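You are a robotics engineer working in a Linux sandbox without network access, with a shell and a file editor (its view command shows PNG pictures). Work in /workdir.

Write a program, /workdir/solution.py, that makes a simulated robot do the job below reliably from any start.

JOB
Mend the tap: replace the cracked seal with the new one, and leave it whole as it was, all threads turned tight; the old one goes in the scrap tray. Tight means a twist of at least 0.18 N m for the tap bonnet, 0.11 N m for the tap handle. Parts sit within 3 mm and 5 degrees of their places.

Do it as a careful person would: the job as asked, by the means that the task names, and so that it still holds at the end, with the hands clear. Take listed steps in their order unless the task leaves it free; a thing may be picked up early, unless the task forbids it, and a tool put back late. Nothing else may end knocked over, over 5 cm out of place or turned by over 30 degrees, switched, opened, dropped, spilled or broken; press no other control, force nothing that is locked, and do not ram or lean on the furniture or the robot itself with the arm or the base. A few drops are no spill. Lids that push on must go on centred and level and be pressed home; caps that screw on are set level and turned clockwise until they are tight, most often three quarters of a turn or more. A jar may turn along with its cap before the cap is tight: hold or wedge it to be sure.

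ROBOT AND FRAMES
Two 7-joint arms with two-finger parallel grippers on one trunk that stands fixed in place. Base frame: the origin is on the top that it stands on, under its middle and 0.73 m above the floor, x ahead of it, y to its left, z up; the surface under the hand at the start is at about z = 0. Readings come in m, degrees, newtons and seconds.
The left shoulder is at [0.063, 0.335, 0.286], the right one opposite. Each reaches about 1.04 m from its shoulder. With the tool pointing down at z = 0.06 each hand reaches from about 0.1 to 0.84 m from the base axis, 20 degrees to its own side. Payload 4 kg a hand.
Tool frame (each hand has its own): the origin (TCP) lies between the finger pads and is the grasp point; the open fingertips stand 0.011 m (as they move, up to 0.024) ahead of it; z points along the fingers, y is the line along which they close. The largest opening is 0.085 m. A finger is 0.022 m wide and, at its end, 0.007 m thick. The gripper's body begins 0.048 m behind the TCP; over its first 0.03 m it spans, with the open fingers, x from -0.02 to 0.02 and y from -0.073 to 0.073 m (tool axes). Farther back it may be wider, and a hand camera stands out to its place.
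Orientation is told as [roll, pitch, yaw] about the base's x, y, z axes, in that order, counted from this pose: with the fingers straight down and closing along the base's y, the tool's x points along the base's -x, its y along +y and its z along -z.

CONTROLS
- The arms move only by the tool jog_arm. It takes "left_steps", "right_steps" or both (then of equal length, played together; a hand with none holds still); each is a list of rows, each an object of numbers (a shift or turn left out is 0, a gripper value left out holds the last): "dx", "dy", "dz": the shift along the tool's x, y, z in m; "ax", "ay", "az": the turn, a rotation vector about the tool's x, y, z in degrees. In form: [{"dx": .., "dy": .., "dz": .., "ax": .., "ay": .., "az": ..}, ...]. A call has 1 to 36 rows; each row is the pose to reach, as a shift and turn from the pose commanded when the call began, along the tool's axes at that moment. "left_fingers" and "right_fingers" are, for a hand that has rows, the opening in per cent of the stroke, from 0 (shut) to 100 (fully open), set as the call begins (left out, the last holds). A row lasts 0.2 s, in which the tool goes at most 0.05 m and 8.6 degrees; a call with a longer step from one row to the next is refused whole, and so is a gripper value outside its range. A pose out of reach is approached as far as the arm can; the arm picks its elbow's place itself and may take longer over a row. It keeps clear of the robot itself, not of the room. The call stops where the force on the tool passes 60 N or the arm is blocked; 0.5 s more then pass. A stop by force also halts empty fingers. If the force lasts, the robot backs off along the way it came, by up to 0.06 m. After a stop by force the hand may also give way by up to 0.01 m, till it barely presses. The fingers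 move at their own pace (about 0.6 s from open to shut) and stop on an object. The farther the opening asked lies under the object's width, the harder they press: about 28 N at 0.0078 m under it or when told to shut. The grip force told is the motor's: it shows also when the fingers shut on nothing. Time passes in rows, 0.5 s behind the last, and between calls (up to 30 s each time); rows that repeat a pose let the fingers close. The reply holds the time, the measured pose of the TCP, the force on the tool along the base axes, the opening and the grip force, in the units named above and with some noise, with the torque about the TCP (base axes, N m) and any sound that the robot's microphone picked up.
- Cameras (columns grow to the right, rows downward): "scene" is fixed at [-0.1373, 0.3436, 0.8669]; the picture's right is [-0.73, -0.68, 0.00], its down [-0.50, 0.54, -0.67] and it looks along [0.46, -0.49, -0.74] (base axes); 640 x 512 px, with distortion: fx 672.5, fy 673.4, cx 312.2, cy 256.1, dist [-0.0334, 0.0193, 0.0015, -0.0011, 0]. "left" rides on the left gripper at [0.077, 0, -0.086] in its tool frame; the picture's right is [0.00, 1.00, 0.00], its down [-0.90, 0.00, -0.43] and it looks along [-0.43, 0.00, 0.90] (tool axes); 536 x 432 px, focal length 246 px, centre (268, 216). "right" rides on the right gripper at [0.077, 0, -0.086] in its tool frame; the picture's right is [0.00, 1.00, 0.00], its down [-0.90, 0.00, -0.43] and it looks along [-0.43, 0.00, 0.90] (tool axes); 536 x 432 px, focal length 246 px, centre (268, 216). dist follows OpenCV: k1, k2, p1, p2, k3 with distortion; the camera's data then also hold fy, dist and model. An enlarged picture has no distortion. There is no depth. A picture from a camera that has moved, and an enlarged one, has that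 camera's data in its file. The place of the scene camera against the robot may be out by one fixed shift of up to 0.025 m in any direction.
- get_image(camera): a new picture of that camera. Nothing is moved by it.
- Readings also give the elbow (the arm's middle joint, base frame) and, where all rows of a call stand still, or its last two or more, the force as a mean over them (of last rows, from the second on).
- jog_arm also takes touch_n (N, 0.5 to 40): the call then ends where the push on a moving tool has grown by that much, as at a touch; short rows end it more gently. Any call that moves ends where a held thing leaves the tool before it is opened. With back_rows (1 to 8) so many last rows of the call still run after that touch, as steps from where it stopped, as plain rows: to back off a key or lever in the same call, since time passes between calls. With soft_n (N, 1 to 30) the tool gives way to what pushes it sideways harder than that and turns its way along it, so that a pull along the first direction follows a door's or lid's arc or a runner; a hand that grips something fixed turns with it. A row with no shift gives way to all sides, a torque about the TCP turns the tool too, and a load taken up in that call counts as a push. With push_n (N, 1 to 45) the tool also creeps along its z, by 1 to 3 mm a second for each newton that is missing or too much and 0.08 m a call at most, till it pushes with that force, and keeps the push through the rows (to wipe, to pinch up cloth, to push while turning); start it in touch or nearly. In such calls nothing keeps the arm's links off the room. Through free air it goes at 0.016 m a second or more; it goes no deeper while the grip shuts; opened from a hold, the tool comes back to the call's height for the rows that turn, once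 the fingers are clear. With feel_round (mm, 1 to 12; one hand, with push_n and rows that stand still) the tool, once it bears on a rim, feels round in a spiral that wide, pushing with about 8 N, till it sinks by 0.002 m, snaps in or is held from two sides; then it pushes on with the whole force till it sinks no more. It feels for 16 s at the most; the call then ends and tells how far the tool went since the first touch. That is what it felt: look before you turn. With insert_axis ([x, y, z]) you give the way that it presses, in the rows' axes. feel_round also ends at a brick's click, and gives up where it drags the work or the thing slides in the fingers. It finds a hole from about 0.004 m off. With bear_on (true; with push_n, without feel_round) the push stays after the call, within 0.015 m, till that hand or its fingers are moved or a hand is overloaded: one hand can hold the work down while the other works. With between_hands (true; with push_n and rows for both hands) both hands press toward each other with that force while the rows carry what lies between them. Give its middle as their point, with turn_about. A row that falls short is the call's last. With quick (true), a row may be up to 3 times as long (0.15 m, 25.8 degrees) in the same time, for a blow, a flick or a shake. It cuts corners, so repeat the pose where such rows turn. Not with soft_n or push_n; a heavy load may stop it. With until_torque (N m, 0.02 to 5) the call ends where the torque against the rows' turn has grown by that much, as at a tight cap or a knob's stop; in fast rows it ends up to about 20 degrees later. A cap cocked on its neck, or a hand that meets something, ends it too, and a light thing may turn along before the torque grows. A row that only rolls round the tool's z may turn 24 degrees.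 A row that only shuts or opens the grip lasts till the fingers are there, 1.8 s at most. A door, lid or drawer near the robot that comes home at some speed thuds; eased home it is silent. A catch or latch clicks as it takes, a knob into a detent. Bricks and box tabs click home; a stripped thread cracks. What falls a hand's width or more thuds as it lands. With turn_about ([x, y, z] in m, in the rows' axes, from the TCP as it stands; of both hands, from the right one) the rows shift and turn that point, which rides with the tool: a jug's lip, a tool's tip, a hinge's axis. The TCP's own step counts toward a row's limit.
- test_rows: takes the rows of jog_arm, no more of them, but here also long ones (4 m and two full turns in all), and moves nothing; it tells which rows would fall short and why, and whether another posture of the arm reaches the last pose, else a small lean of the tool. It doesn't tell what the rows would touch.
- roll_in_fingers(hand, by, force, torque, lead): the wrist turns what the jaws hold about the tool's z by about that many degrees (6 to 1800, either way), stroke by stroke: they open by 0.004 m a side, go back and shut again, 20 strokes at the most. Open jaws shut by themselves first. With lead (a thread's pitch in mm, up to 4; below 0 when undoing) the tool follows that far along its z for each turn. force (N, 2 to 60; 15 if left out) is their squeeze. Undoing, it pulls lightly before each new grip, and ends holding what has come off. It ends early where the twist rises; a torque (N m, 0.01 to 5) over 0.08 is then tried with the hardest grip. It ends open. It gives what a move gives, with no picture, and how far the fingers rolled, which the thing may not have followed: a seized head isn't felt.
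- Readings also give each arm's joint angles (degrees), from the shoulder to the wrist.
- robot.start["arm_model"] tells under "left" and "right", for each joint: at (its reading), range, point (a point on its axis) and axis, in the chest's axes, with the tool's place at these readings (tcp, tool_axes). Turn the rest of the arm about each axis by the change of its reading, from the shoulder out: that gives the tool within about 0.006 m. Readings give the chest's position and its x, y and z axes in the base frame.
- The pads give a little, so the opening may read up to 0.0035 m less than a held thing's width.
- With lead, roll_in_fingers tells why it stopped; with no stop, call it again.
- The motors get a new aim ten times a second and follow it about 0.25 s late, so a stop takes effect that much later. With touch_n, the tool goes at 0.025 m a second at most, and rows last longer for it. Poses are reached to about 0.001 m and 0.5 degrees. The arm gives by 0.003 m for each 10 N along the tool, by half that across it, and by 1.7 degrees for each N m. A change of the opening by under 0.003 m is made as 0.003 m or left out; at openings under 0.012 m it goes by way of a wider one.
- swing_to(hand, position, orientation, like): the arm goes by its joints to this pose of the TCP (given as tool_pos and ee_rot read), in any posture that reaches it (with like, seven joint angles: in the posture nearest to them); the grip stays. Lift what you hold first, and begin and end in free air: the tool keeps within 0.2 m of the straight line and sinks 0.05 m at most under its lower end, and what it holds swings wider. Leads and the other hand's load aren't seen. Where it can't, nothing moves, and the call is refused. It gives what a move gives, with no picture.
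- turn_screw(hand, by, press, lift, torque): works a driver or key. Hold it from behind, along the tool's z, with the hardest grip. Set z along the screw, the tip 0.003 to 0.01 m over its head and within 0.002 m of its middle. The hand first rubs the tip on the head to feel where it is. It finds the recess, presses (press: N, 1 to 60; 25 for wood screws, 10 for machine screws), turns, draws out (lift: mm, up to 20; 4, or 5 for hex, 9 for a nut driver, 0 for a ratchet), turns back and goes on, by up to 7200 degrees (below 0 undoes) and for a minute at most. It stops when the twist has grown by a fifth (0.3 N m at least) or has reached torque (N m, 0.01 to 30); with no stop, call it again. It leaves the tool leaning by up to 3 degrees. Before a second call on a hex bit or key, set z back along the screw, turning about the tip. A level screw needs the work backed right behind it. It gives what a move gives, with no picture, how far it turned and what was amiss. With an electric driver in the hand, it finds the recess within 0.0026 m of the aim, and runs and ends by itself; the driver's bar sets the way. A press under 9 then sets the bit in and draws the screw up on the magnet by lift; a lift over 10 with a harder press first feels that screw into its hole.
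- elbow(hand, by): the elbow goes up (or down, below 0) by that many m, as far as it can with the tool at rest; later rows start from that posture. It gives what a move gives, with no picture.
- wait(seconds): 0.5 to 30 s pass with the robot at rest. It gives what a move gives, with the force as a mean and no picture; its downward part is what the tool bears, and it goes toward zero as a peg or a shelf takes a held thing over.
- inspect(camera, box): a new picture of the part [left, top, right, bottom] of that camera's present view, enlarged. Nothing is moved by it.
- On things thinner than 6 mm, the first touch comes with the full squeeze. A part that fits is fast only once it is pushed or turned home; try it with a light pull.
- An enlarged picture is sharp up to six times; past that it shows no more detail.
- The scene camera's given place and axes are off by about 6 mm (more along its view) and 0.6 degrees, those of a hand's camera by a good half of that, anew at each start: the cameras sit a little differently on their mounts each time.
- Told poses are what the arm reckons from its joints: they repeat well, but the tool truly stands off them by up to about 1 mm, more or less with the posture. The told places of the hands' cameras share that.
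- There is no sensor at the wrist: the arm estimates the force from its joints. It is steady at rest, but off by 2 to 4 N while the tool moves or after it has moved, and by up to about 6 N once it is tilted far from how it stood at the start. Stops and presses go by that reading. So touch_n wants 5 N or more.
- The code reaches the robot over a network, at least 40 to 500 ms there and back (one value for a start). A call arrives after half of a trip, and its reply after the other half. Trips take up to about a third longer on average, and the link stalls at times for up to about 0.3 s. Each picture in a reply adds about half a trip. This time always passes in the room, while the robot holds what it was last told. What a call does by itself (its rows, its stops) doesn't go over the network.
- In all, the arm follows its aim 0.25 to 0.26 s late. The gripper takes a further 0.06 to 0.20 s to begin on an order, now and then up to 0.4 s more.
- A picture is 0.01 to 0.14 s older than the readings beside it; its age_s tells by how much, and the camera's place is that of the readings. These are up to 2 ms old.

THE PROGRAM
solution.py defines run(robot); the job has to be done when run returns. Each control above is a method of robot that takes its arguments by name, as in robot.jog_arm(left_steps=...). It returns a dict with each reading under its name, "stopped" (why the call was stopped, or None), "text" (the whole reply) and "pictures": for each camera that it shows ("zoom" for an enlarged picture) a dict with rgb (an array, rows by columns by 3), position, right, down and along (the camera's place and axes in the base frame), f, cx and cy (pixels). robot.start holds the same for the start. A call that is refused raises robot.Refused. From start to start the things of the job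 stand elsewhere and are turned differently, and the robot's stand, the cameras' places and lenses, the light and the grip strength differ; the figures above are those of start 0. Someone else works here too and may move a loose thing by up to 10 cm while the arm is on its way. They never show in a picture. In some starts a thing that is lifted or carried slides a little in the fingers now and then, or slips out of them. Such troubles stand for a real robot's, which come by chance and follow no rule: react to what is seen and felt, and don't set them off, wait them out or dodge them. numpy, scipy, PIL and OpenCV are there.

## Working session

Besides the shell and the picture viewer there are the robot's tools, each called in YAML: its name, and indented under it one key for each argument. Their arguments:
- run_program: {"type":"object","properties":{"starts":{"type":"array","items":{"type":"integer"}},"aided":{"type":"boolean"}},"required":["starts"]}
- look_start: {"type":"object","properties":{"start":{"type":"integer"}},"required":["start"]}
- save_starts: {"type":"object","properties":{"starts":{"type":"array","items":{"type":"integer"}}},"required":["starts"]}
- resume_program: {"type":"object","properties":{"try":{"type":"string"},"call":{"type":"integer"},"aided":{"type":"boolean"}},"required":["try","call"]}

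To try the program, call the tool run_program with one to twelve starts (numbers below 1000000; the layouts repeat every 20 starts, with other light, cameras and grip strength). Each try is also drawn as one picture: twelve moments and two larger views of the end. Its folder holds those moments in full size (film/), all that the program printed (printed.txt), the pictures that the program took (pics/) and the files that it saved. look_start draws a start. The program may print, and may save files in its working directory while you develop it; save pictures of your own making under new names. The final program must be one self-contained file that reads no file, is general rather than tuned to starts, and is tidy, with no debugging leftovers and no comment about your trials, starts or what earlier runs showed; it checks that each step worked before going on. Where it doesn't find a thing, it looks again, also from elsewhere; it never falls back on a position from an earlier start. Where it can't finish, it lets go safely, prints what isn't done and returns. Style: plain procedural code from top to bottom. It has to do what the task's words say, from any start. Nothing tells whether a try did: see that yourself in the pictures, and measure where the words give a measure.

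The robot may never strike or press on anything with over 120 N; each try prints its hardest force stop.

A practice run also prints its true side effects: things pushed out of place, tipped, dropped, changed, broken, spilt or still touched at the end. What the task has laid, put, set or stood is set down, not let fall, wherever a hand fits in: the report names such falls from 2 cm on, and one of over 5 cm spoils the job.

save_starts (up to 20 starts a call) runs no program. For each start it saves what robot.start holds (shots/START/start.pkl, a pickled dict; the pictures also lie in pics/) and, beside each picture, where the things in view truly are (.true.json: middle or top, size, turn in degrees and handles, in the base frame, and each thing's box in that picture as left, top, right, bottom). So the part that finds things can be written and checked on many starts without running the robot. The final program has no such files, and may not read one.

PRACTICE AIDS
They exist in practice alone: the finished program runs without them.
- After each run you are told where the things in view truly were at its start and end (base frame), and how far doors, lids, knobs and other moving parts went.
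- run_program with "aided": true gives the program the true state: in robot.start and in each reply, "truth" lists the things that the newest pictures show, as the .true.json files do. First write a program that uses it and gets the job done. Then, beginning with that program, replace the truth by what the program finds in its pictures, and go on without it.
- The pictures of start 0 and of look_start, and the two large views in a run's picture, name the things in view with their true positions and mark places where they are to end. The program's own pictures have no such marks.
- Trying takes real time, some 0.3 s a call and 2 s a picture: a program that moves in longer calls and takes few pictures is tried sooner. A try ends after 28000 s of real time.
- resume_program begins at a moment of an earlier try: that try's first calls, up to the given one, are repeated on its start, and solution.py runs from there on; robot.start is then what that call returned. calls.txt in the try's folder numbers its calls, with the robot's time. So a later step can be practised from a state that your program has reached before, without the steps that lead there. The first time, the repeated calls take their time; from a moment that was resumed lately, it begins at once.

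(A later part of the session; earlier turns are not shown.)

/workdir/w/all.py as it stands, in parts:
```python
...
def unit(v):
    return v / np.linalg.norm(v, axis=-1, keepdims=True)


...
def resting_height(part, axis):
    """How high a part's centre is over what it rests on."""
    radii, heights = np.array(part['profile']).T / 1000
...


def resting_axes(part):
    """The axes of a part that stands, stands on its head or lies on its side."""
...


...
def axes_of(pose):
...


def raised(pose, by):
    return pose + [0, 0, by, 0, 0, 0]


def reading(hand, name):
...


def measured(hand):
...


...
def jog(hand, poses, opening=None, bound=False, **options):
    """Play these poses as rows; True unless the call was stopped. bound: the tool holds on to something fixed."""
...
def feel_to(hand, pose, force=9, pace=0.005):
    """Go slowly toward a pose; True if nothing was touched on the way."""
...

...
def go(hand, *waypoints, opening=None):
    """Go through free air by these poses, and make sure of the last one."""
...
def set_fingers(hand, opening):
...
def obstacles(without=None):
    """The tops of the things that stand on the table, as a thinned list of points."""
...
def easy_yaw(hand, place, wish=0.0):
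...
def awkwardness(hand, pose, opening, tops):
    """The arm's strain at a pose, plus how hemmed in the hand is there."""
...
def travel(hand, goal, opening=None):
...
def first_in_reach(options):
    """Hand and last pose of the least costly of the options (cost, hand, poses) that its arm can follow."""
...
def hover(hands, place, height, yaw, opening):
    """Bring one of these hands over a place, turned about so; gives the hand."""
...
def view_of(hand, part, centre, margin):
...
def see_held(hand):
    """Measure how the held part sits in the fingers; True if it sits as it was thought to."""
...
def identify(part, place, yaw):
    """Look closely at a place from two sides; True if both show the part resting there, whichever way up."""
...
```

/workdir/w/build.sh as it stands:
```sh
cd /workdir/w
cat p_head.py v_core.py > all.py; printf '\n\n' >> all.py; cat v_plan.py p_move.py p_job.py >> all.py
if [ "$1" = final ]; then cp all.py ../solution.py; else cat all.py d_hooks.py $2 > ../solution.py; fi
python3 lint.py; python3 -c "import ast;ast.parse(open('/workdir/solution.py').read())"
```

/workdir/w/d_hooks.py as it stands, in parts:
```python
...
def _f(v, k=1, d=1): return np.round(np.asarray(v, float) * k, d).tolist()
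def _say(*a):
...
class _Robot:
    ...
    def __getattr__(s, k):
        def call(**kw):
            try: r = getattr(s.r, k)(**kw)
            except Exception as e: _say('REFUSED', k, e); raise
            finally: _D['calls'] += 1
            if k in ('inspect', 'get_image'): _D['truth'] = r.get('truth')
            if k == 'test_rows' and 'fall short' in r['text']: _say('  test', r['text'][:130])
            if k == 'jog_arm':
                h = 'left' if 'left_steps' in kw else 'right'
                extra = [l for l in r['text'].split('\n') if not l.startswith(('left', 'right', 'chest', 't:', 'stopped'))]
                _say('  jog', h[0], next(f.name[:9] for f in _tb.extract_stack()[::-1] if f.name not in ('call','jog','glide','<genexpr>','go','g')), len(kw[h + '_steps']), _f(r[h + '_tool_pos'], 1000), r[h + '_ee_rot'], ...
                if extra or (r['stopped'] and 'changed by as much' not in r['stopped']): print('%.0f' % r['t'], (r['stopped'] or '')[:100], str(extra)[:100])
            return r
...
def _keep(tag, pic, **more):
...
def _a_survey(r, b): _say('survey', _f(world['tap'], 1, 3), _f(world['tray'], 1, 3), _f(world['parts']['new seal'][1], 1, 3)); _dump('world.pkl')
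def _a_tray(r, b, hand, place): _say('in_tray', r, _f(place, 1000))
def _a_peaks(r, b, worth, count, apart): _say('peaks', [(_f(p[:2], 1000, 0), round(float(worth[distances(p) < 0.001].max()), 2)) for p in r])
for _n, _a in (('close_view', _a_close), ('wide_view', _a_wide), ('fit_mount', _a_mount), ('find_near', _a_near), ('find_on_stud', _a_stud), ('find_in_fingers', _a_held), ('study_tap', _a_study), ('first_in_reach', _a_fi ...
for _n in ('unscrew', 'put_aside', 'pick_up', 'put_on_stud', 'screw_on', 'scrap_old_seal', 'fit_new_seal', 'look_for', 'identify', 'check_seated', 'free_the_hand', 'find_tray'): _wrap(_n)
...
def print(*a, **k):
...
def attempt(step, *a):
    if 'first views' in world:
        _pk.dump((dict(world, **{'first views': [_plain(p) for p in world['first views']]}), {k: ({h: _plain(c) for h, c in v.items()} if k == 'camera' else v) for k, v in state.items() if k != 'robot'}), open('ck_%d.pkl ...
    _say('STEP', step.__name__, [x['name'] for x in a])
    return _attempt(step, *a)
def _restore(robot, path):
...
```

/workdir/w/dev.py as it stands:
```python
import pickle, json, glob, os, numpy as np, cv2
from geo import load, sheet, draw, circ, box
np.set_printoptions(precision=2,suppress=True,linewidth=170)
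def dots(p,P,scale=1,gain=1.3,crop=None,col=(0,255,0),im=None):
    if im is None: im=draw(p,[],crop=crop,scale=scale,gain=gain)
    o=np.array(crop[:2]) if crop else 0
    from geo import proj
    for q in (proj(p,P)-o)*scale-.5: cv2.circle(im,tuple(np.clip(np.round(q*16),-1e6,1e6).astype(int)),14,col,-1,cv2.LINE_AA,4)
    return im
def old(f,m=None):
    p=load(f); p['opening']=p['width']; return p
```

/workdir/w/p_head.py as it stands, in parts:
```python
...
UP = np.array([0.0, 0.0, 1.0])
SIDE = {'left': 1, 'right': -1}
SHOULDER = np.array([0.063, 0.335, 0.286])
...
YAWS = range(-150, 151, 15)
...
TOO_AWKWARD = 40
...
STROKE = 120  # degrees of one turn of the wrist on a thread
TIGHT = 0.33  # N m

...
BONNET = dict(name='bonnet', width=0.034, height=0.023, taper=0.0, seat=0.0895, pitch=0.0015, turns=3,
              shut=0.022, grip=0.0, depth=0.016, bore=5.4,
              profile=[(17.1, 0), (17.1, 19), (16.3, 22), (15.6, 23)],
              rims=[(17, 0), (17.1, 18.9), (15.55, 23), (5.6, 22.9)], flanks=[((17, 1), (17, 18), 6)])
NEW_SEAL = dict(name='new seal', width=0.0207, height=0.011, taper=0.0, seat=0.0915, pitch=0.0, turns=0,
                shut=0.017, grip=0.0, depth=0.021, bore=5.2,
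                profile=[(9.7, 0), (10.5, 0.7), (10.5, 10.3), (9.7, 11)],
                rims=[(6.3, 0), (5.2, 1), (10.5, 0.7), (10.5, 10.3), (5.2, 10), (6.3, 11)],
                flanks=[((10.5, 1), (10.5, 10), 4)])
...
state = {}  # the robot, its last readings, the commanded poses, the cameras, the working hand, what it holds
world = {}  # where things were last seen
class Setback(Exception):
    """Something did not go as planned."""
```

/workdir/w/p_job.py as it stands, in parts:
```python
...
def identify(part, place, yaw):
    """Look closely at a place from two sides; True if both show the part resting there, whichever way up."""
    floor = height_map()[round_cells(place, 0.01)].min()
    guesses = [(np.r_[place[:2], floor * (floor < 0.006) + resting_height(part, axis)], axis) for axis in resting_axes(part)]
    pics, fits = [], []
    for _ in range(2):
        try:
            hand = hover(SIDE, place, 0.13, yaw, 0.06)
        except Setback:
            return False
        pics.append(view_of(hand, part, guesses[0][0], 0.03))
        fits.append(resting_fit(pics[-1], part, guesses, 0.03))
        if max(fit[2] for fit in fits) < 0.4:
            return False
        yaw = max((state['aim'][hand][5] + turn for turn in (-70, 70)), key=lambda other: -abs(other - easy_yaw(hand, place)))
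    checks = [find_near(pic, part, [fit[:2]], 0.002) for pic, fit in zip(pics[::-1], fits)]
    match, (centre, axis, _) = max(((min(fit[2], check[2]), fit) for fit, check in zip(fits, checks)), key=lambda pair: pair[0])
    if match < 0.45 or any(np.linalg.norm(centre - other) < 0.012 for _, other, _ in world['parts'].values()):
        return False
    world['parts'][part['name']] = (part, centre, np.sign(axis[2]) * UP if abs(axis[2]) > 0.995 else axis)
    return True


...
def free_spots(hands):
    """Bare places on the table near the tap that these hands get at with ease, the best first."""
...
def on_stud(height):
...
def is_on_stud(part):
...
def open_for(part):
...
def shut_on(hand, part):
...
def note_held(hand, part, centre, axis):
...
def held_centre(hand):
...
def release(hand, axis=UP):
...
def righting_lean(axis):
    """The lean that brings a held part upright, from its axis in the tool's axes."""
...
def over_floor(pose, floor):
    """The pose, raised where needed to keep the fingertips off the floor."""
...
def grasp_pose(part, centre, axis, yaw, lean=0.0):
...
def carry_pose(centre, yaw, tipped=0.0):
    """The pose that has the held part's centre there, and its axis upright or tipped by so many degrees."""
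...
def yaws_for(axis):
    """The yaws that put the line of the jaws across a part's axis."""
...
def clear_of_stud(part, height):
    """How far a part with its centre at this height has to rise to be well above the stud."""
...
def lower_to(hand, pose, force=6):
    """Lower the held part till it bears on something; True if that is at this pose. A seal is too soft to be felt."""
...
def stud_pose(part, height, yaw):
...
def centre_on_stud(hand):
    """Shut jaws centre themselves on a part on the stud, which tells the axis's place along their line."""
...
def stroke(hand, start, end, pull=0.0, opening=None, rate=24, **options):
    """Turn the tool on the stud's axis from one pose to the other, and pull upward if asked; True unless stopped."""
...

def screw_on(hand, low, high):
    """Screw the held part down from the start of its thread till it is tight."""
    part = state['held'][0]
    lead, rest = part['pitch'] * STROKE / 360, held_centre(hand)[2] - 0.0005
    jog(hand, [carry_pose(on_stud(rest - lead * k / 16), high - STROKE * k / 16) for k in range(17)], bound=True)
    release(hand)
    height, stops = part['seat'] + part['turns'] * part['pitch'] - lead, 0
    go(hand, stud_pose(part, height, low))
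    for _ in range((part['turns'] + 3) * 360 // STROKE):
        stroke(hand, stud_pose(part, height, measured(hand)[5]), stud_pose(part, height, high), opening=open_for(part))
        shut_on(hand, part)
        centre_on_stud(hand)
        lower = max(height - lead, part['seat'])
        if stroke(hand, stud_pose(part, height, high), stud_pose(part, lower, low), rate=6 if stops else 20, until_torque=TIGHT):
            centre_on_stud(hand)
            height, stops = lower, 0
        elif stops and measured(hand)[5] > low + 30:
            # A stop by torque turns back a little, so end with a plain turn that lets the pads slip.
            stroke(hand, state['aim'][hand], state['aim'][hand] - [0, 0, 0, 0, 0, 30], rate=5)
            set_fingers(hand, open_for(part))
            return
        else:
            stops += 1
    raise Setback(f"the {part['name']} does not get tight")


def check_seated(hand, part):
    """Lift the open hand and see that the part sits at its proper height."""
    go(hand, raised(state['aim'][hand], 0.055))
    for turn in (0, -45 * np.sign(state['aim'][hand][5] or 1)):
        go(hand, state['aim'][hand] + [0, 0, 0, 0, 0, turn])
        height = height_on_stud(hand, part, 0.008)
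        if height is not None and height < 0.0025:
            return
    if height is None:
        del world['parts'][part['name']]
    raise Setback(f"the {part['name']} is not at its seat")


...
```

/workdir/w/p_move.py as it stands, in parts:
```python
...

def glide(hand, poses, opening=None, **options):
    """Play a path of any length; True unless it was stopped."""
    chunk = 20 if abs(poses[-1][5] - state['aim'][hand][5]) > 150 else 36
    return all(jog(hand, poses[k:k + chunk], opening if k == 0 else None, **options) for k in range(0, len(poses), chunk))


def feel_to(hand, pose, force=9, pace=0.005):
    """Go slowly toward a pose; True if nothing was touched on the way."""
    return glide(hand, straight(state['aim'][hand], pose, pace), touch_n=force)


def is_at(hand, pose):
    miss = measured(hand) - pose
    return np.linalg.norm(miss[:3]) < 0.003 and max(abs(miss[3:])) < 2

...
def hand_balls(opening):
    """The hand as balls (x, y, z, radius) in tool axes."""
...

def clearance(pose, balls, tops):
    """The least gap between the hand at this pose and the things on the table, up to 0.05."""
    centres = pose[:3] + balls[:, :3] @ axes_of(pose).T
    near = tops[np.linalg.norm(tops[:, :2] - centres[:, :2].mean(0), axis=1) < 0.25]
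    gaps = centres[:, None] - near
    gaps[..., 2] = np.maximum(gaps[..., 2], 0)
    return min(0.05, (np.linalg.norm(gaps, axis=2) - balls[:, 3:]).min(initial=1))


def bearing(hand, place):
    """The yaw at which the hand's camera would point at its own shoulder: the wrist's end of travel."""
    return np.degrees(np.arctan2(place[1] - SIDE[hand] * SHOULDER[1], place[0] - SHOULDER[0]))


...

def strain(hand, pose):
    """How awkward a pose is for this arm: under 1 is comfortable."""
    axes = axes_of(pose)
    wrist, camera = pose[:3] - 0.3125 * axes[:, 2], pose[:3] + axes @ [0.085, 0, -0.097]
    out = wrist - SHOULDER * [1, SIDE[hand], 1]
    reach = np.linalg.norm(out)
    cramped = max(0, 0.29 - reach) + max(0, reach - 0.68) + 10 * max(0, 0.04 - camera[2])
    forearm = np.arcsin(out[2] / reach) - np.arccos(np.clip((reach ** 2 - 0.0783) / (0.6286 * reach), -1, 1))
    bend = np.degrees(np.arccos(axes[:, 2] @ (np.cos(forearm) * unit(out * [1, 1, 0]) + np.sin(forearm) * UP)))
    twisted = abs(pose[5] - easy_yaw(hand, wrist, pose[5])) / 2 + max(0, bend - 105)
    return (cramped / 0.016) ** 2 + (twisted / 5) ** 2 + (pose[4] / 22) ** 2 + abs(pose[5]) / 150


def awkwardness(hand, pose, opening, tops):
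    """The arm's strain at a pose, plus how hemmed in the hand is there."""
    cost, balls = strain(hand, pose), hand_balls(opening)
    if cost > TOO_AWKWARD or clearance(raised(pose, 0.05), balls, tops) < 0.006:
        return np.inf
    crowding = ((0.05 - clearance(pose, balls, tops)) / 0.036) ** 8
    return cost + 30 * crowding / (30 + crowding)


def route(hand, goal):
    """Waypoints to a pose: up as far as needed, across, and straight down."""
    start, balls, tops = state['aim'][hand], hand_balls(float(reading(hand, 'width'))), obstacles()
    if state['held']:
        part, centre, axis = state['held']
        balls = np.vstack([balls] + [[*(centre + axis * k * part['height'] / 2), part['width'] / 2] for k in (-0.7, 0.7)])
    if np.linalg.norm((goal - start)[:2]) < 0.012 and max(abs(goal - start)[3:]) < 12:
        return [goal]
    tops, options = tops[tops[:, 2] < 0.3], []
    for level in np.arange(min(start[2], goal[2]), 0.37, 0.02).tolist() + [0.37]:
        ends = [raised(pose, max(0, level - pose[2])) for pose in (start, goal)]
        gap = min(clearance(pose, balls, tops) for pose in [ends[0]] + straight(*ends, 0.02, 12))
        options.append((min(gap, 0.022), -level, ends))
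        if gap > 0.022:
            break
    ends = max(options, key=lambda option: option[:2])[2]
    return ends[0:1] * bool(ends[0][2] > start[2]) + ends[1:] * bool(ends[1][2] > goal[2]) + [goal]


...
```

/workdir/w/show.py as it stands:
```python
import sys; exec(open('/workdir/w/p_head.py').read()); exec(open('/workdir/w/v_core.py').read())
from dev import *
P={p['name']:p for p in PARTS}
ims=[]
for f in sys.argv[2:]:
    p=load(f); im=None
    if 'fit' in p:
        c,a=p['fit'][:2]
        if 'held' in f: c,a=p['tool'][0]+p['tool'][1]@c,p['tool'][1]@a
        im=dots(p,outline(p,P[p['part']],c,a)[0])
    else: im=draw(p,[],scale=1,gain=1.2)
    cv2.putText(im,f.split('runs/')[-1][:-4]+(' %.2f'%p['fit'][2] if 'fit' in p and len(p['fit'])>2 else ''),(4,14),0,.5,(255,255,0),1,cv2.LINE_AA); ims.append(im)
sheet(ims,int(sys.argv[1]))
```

```bash
cd /workdir/w; cat > ed.py <<'EOF'
def sub(f, old, new, count=1):
    s=open(f).read(); assert s.count(old)>=1, (f, old); open(f,'w').write(s.replace(old,new,count))
def between(f, a, b, new):
    s=open(f).read(); i=s.index(a); j=s.index(b,i); open(f,'w').write(s[:i]+new+s[j:])
EOF
python3 - <<'EOF'
from ed import *
between('p_job.py','def screw_on','def check_seated','''def twist_at_rest(hand):
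    state['readings'] = state['robot'].wait(seconds=0.5)
    return reading(hand, 'ft_torque')[2]


def tighten(hand, part, height, yaw):
    """Turn on a little at a time; True if letting go then takes the twist of a tight thread off the wrist.

    The torque reading drifts while the arm moves, and slipping pads carry less between the bonnet's ribs.
    """
    twists = []
    for turn in (30, 9, 9, 9, 9, 9, 9):
        shut_on(hand, part)
        stroke(hand, stud_pose(part, height, yaw), stud_pose(part, height, yaw - turn), rate=5)
        held, yaw = twist_at_rest(hand), yaw - turn
        set_fingers(hand, open_for(part))
        twists.append(held - twist_at_rest(hand))
        if len(twists) > 1 and max(twists) > TIGHT:
            return True
    return False


def screw_on(hand, low, high):
    """Screw the held part down from the start of its thread till it is tight."""
    part = state['held'][0]
    lead, rest = part['pitch'] * STROKE / 360, held_centre(hand)[2] - 0.0005
    jog(hand, [carry_pose(on_stud(rest - lead * k / 16), high - STROKE * k / 16) for k in range(17)], bound=True)
    release(hand)
    height, stiff = part['seat'] + part['turns'] * part['pitch'] - lead, False
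    go(hand, stud_pose(part, height, low))
    for _ in range((part['turns'] + 4) * 360 // STROKE):
        stroke(hand, stud_pose(part, height, measured(hand)[5]), stud_pose(part, height, high), opening=open_for(part))
        if stiff and tighten(hand, part, height, high):
            return
        if stiff:
            stiff = False
            continue
        shut_on(hand, part)
        centre_on_stud(hand)
        start, height = stud_pose(part, height, high), max(height - lead, part['seat'])
        stiff = not stroke(hand, start, stud_pose(part, height, low), rate=20, until_torque=0.33)
        if not stiff:
            centre_on_stud(hand)
    raise Setback(f"the {part['name']} does not get tight")


''')
sub('p_head.py',"TIGHT = 0.33  # N m","TIGHT = 0.23  # N m that a thread has to bear")
sub('p_job.py',"yaw = max((state['aim'][hand][5] + turn for turn in (-70, 70)), key=lambda other: -abs(other - easy_yaw(hand, place)))","yaw = min(state['aim'][hand][5] + [-70, 70], key=lambda wish: abs(wish - easy_yaw(hand, place, wish)))")
sub('d_hooks.py',"def _a_tray","def _a_twist(r, b, hand): _say('twist', r)\ndef _a_tray")
sub('d_hooks.py',"('in_tray', _a_tray)","('in_tray', _a_tray), ('twist_at_rest', _a_twist)")
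sub('d_hooks.py',"_say('STEP', step.__name__,","_say('STEP',")
EOF
cat > e_lib.py <<'EOF'

def _resume(robot, path):
    _restore(robot, path); state['readings'] = state['robot'].wait(seconds=0.5); state['aim'] = {k: measured(k) for k in SIDE}
def _turn_over(part, l0, l1, spot=None):
    """Take the part at lean l0 and set it down gently at lean l1."""
    _, c, a = world['parts'][part['name']]; tops = obstacles(c); opts = []
    for hand in SIDE:
        for yaw in yaws_for(a):
            pose = grasp_pose(part, c, a, yaw, l0)
            new = axes_of([0,0,0,0,l1,yaw]) @ (a @ axes_of(pose))
            if abs(a[2]) < .5 and part['turns'] and new[2] > 0: continue
            opts.append((awkwardness(hand, pose, open_for(part), tops), hand, [raised(pose, .05), pose]))
    hand, pose = first_in_reach(opts)
    travel(hand, raised(pose, .05), open_for(part)); feel_to(hand, pose); lift = clear_of_stud(part, c[2]) if is_on_stud(part) else .02
    shut_on(hand, part); note_held(hand, part, c, a); feel_to(hand, raised(state['aim'][hand], lift), 12); see_held(hand)
    tipped = l1 - righting_lean(state['held'][2]); opts = []; tops = obstacles()
    for rank, s in enumerate([spot] if spot is not None else free_spots(SIDE)):
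        for yaw in YAWS:
            ax = axes_of([0,0,0,0,l1,yaw]) @ state['held'][2]; cc = s + resting_height(part, ax) * UP
            p = over_floor(carry_pose(cc, yaw, tipped), 0); opts.append((rank + awkwardness(hand, p, open_for(part), tops), hand, [raised(p, .04), p]))
    _, p = first_in_reach(opts); ax = axes_of(p) @ state['held'][2]
    cc = np.r_[(p[:3] + axes_of(p) @ state['held'][1])[:2], resting_height(part, ax)]
    travel(hand, raised(p, .04)); lower_to(hand, p); release(hand, ax); go(hand, raised(state['aim'][hand], .05))
    ax = max(resting_axes(part), key=lambda r: r @ ax); world['parts'][part['name']] = (part, cc, ax)
    return cc, ax
def _pictures(part, tag):
    _, c, a = world['parts'][part['name']]
    for z, yaw in ((.13, 0), (.13, -70), (.13, -140), (.08, 0), (.08, -90)):
        hand = hover(SIDE, c, z, yaw, .06); pic = view_of(hand, part, c, .03 if z > .1 else .012)
        _say(_keep(tag, pic, part=part['name'], fit=(c, a), guess=(c, a)))
EOF
cat e_lib.py > e21.py; cat >> e21.py <<'EOF'
def run(robot):
    _resume(robot, '/workdir/runs/022_start12/ck_145.pkl')
    try:
        _turn_over(BONNET, 55, -35); _pictures(BONNET, 'lying')
        _turn_over(BONNET, 55, -35); _pictures(BONNET, 'upside')
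        _turn_over(NEW_SEAL, 55, -35); _pictures(NEW_SEAL, 'lying_new')
    except Exception: print(_tb.format_exc()[-600:])
EOF
sh build.sh x e21.py
```

```text
undefined set() unused {None} long [793, 1180] lines 1353
```

resume_program:
  try: "022_start12"
  call: 145
  aided: true

```text
start 12: the program ran to its end; ended at 346 s after 29 calls; force stops 0; side effects: none; picture: runs/024_start12/film.png
truly, at the start (base frame, m): new seal middle [0.102, 0.173, 0.006], turned 116.0 degrees; tap bonnet middle [0.17, 0.13, 0.089], turned -90.0 degrees; tap handle middle [0.17, 0.13, 0.154], turned -90.0 degrees; drip scrap top [0.216, -0.16, 0.004], turned -123.0 degrees; leaflet middle [0.455, -0.241, 0.133], turned -82.0 degrees
truly, at the end (base frame, m): new seal middle [0.102, 0.173, 0.006], turned 116.0 degrees; tap bonnet middle [0.364, 0.072, 0.018], turned -30.0 degrees; tap handle middle [0.355, 0.192, 0.04], turned -110.0 degrees; cracked seal middle [0.17, 0.13, 0.092], turned -90.0 degrees; drip scrap top [0.216, -0.16, 0.004], turned -123.0 degrees; handle rest middle [0.105, 0.018, 0.017], turned -75.0 degrees; scrap tray middle [0.216, -0.16, 0.013], turned -123.0 degrees; leaflet middle [0.459, -0.24, 0.133], turned -83.0 degrees; tap spares carton middle [0.46, 0.55, 0.028], turned -98.0 degrees
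305  ['the right upper arm leant on something, up to 5 N']
Traceback (most recent call last):
  File "solution.py", line 1473, in run
    _turn_over(BONNET, 55, -35); _pictures(BONNET, 'upside')
    ~~~~~~~~~~^^^^^^^^^^^^^^^^^
  File "solution.py", line 1451, in _turn_over
    hand, pose = first_in_reach(opts)
                 ~~~~~~~~~~~~~~^^^^^^
  File "solution.py", line 1391, in g
    before = state.get('held'); r = f(*a, **k)
                                    ~^^^^^^^^^
  File "solution.py", line 702, in first_in_reach
    raise Setback('neither arm has a clear way to the place')
<run_path>.Setback: neither arm has a clear way to the place
```

```bash
cd /workdir/runs; cut -c1-220 024_start12/log.txt | head -50; cd ../w; python3 show.py 3 ../runs/024_start12/*lying.pkl
```

```text
 296.6 #147 plan right [189.0, 273.0, 25.0] [0.0, 55.0, -15.0] cost 7.9
 296.6 #148   jog r travel 22 [189.0, 273.6, 75.1] [0.1, 54.9, -15.0] F [1.0, 2.2, -0.9] Tz 0.35 w 47.3 0.1 el 0.29  
 302.1 #149   jog r feel_to 11 [188.3, 272.4, 24.5] [0.0, 54.9, -15.1] F [0.2, 1.1, 0.5] Tz 0.34 w 47.3 0.1 el 0.26  ['the right upper arm leant on something, up to 5 N']
 304.9 #150   jog r set_finge 1 [189.0, 273.1, 25.5] [0.0, 54.9, -15.1] F [0.9, 1.6, 1.0] Tz 0.33 w 34.0 36.0 el 0.26  
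 306.1 #151   jog r feel_to 4 [188.9, 273.4, 45.4] [0.1, 54.8, -15.1] F [1.0, 1.8, -3.0] Tz 0.39 w 34.0 35.7 el 0.27  
 307.6 #152 held bonnet match 0.86 [-2.4, 0.1, 19.1] [46.7, -0.9] was [-4.1, -0.0, 18.6] [46.8, -0.2] err ([-1.8, 0.2, 0.4], 'tilt', 0) 001_held_bonnet
 307.6 #152 peaks [([360.0, 74.0], 0.31), ([248.0, -14.0], 0.28), ([402.0, 102.0], 0.28), ([438.0, 138.0], 0.24), ([326.0, 34.0], 0.18), ([342.0, 122.0], 0.17)]
 307.6 #153   test right hand would fall short: row 2 (row 2: joint 6 at its end (1 is at the shoulder); short by 0.009 m and 5.0 degrees; another po
 307.6 #154 plan right [366.0, 85.0, 31.0] [0.0, -35.0, -120.0] cost 5.1
 307.6 #155   jog r travel 25 [366.7, 85.2, 72.3] [0.3, -35.1, -120.1] F [0.3, -0.3, -0.4] Tz -0.06 w 34.0 36.1 el 0.42  
 314.8 #156   jog r feel_to 16 [366.8, 85.9, 29.8] [0.3, -35.2, -120.1] F [-0.5, -2.0, 4.8] Tz 0.0 w 34.0 35.8 el 0.4  
 318.6 #157   jog r set_finge 1 [366.8, 85.9, 29.8] [0.3, -35.1, -120.1] F [0.3, -1.1, 0.4] Tz 0.01 w 47.3 0.1 el 0.4  
 320.2 #158   jog r _turn_ove 3 [366.4, 85.3, 77.7] [0.3, -35.1, -120.1] F [0.3, 0.8, -0.6] Tz 0.0 w 47.3 0.0 el 0.43  
 321.4 #159   test right hand would fall short: row 1, 2 (row 1: joint 6 at its end (1 is at the shoulder); short by 0.043 m and 0.0 degrees; another
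 321.4 #160 plan right [360.0, 74.0, 130.0] [0.0, 0.0, -15.0] cost 0.5
 321.4 #161   jog r travel 16 [360.1, 73.6, 129.6] [0.2, 0.3, -15.0] F [-0.3, 0.0, 0.1] Tz -0.01 w 60.4 0.1 el 0.59  
 326.1 #162 002_lying
 326.1 #163 plan right [360.0, 74.0, 130.0] [0.0, 0.0, -75.0] cost 0.6
 326.1 #164   jog r travel 9 [360.1, 74.5, 129.6] [-0.2, 0.2, -75.2] F [0.8, 0.3, 0.3] Tz 0.01 w 60.4 0.1 el 0.61  
 329.1 #165 003_lying
 329.1 #166 plan right [360.0, 74.0, 130.0] [0.0, 0.0, -135.0] cost 1.2
 329.1 #167   jog r travel 15 [360.2, 73.5, 129.2] [-0.2, 0.1, -134.8] F [0.6, 0.3, 0.4] Tz 0.19 w 60.4 0.0 el 0.62  
 333.5 #168 004_lying
 333.5 #169 plan right [360.0, 74.0, 80.0] [0.0, 0.0, 0.0] cost 0.2
 333.5 #170   jog r travel 25 [360.0, 73.5, 79.8] [-0.1, -0.2, -0.1] F [0.9, -1.0, 0.8] Tz 0.14 w 60.4 0.0 el 0.57  
 340.0 #171 005_lying
 340.0 #172 plan right [360.0, 74.0, 80.0] [0.0, 0.0, -90.0] cost 0.7
 340.0 #173   jog r travel 21 [360.2, 74.0, 79.9] [-0.1, 0.0, -89.9] F [1.7, -0.4, 0.8] Tz 0.14 w 60.4 0.1 el 0.59  
 345.6 #174 006_lying
```

View /workdir/runs/024_start12/film.png

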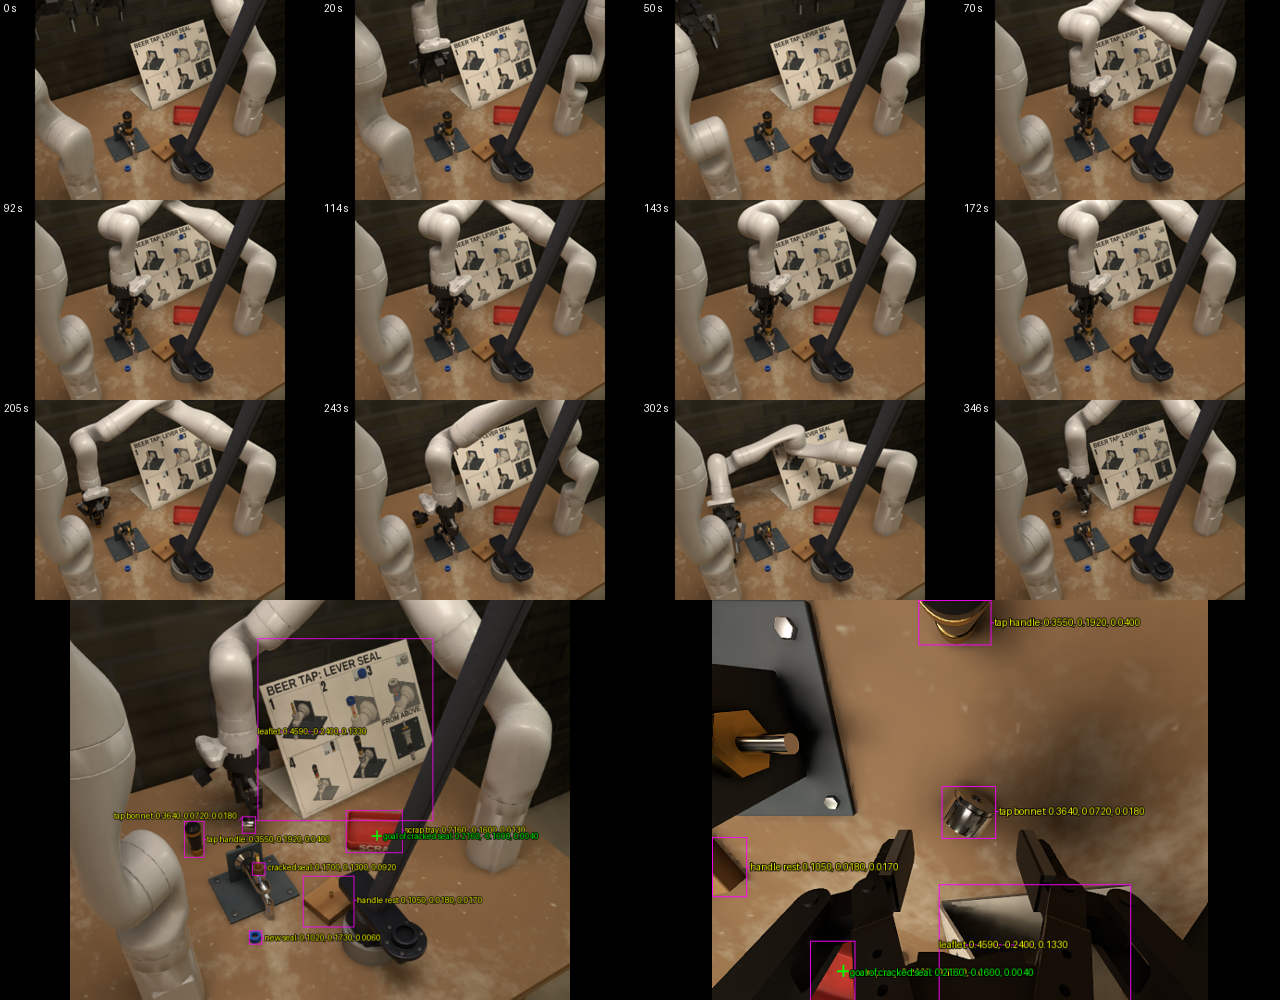

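View /workdir/w/m.png

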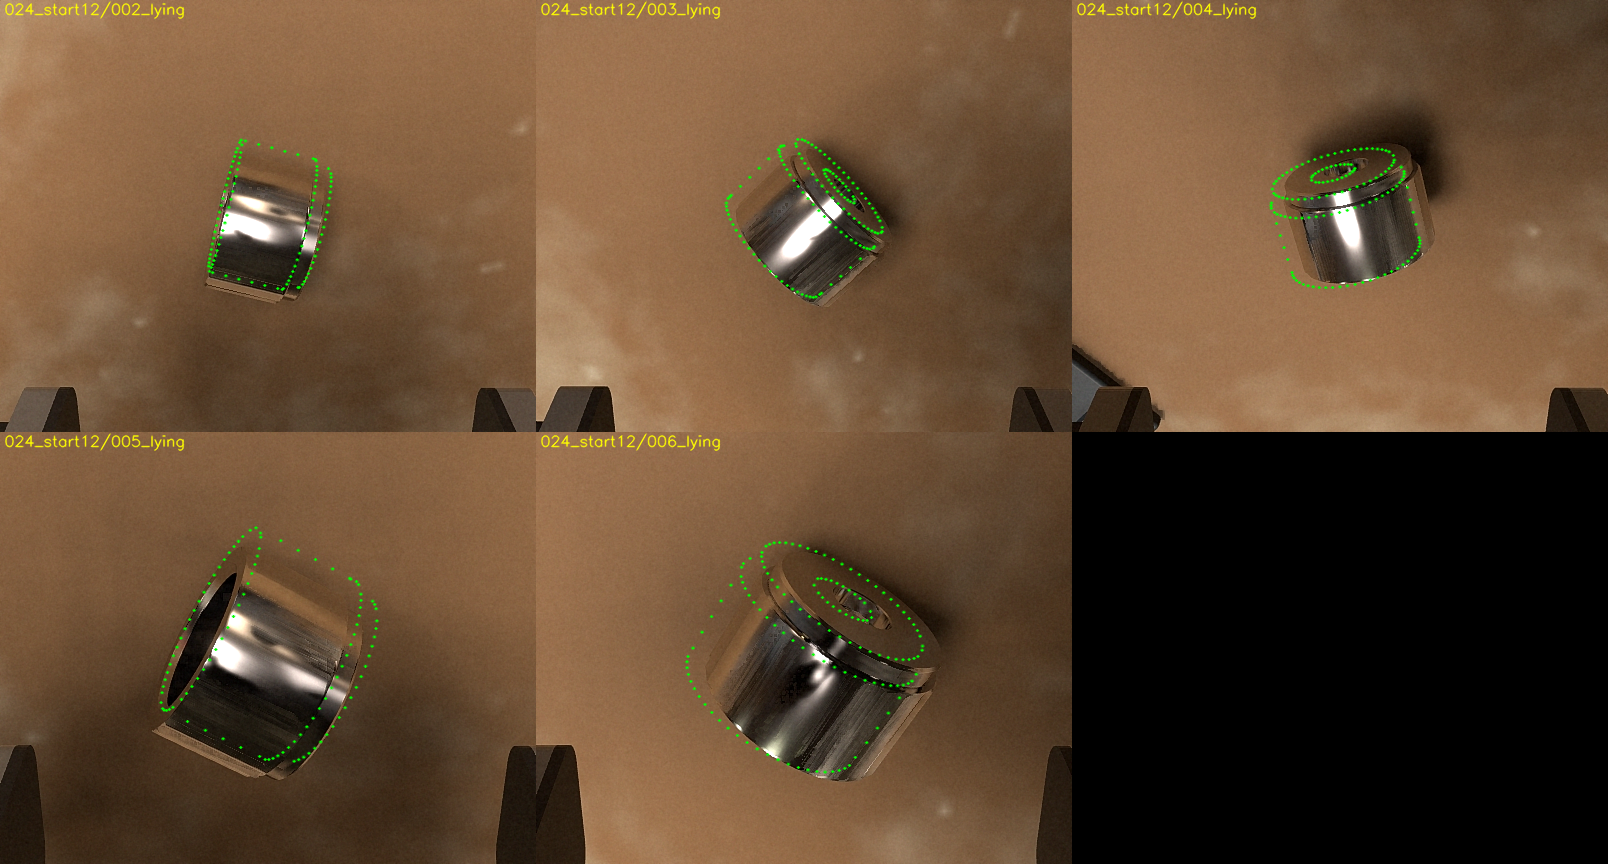

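```bash
cd /workdir/w; python3 - <<'EOF'
from ed import *
sub('p_head.py',"rims=[(17, 0), (17.1, 18.9)","rims=[(17, 0), (13.4, 0), (17.1, 18.9)")
between('p_move.py','def glide','def feel_to','''def glide(hand, poses, opening=None, **options):
    """Play a path of any length; True unless it was stopped. A leaning hand draws the elbow down, so lift it often."""
    start = state['aim'][hand]
    leaning = max(abs(start[4]), abs(poses[-1][4])) > 25 and 'touch_n' not in options
    chunk = 4 if leaning else 18 if abs(poses[-1][5] - start[5]) > 150 else 36
    for k in range(0, len(poses), chunk):
        if not jog(hand, poses[k:k + chunk], opening if k == 0 else None, **options):
            return False
        if leaning and reading(hand, 'elbow')[2] < min(0.48, arm_points(hand, state['aim'][hand])[0][2] - 0.02):
            state['readings'] = state['robot'].elbow(hand=hand, by=0.2)
    return True


''')
between('p_move.py','def clearance','def bearing','''def placed(balls, pose):
    return np.c_[pose[:3] + balls[:, :3] @ axes_of(pose).T, balls[:, 3]]


def clearance(balls, tops):
    """The least gap between these balls and the things on the table, up to 0.05."""
    near = tops[np.linalg.norm(tops[:, :2] - balls[:, :2].mean(0), axis=1) < 0.28]
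    gaps = balls[:, None, :3] - near
    gaps[..., 2] = np.maximum(gaps[..., 2], 0)
    return min(0.05, (np.linalg.norm(gaps, axis=2) - balls[:, 3:]).min(initial=1))


def arm_points(hand, pose):
    """Elbow and wrist of an arm that holds this pose with its elbow up."""
    wrist = pose[:3] - 0.3125 * axes_of(pose)[:, 2]
    out = wrist - SHOULDER * [1, SIDE[hand], 1]
    reach = np.linalg.norm(out)
    slope = np.arcsin(out[2] / reach) - np.arccos(np.clip((reach ** 2 - 0.0783) / (0.6286 * reach), -1, 1))
    return wrist - 0.3143 * (np.cos(slope) * unit(out * [1, 1, 0]) + np.sin(slope) * UP), wrist


''')
between('p_move.py','def strain','def route','''def strain(hand, pose):
    """How awkward a pose is for this arm: under 1 is comfortable."""
    axes, (elbow, wrist) = axes_of(pose), arm_points(hand, pose)
    reach, camera = np.linalg.norm(wrist - SHOULDER * [1, SIDE[hand], 1]), pose[:3] + axes @ [0.085, 0, -0.097]
    cramped = max(0, 0.29 - reach) + max(0, reach - 0.68) + 10 * max(0, 0.04 - camera[2])
    bend = np.degrees(np.arccos(axes[:, 2] @ unit(wrist - elbow)))
    twisted = abs(pose[5] - easy_yaw(hand, wrist, pose[5])) / 2 + max(0, bend - 105)
    return (cramped / 0.016) ** 2 + (twisted / 5) ** 2 + (pose[4] / 22) ** 2 + abs(pose[5]) / 150


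def awkwardness(hand, pose, opening, tops):
    """The arm's strain at a pose, plus how hemmed in the hand is there."""
    cost, balls = strain(hand, pose), placed(hand_balls(opening), pose)
    if cost > TOO_AWKWARD or clearance(balls + [0, 0, 0.05, 0], tops) < 0.006:
        return np.inf
    if clearance(np.c_[np.linspace(*arm_points(hand, pose), 5), np.full(5, 0.07)], tops[tops[:, 2] < 0.3]) < 0:
        return np.inf
    crowding = ((0.05 - clearance(balls, tops)) / 0.036) ** 8
    return cost + 30 * crowding / (30 + crowding)


''')
sub('p_move.py',"clearance(pose, balls, tops) for pose in [ends","clearance(placed(balls, pose), tops) for pose in [ends")
sub('d_hooks.py',"            if k == 'jog_arm':","            if k in ('elbow', 'swing_to'): _say('  ', k, kw['hand'], _f(r[kw['hand'] + '_elbow'], 1, 2), _f(r[kw['hand'] + '_tool_pos'], 1000), r[kw['hand'] + '_joint angles'], r['stopped'] or '')\n            if k == 'jog_arm':")
sub('e_lib.py','''    for hand in SIDE:
        for yaw in yaws_for(a):''','''    for hand, (l0, l1) in [(h, l) for h in SIDE for l in ((55, -35), (-35, 55))]:
        for yaw in yaws_for(a):''')
sub('e_lib.py',"    hand, pose = first_in_reach(opts)\n","    hand, pose = first_in_reach(opts); l1 = 20 - pose[4]\n")
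sub('e_lib.py',"def _turn_over(part, l0, l1, spot=None):","def _turn_over(part, spot=None):")
EOF
cat e_lib.py > e21.py; cat >> e21.py <<'EOF'
def run(robot):
    _resume(robot, '/workdir/runs/022_start12/ck_145.pkl')
    for f in (lambda: _turn_over(BONNET), lambda: identify(BONNET, world['parts'].pop('bonnet')[1], 0), lambda: _turn_over(BONNET), lambda: _pictures(BONNET, 'upside'), lambda: _turn_over(NEW_SEAL), lambda: _pictures(NEW_SEAL, 'lying_new')):
        try: print(f())
        except Exception: print(_tb.format_exc()[-200:])
EOF
sh build.sh x e21.py
```

```text
undefined set() unused {None} long [811, 1198] lines 1371
```

resume_program:
  try: "022_start12"
  call: 145
  aided: true

```text
start 12: the program ran to its end; ended at 438 s after 90 calls; force stops 0; side effects: drip seal is still touched; picture: runs/025_start12/film.png
truly, at the start (base frame, m): new seal middle [0.102, 0.173, 0.006], turned 116.0 degrees; tap bonnet middle [0.17, 0.13, 0.089], turned -90.0 degrees; tap handle middle [0.17, 0.13, 0.154], turned -90.0 degrees; drip scrap top [0.216, -0.16, 0.004], turned -123.0 degrees; leaflet middle [0.455, -0.241, 0.133], turned -82.0 degrees
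truly, at the end (base frame, m): new seal middle [0.135, 0.165, 0.163], turned 100.0 degrees; tap handle middle [0.355, 0.192, 0.04], turned -110.0 degrees; cracked seal middle [0.17, 0.13, 0.092], turned -90.0 degrees; drip scrap top [0.216, -0.16, 0.004], turned -123.0 degrees; handle rest middle [0.105, 0.018, 0.017], turned -75.0 degrees; scrap tray middle [0.216, -0.16, 0.013], turned -123.0 degrees; tap spares carton middle [0.46, 0.55, 0.028], turned -98.0 degrees
(array([0.36      , 0.074     , 0.01710377]), array([0.8660254, 0.5      , 0.       ]))
True
(array([0.36     , 0.074    , 0.0115429]), array([-0., -0., -1.]))
None
           ~~~~~~~~~~~~^^
Refused: row 1 steps farther than a row can; nothing moved

              ~~~~~~~~~^^^^^^^^^^^^^^^^^^^^^^^
  File "solution.py", line 1484, in _pictures
    _, c, a = world['parts'][part['name']]
              ~~~~~~~~~~~~~~^^^^^^^^^^^^^^
KeyError: 'new seal'
```

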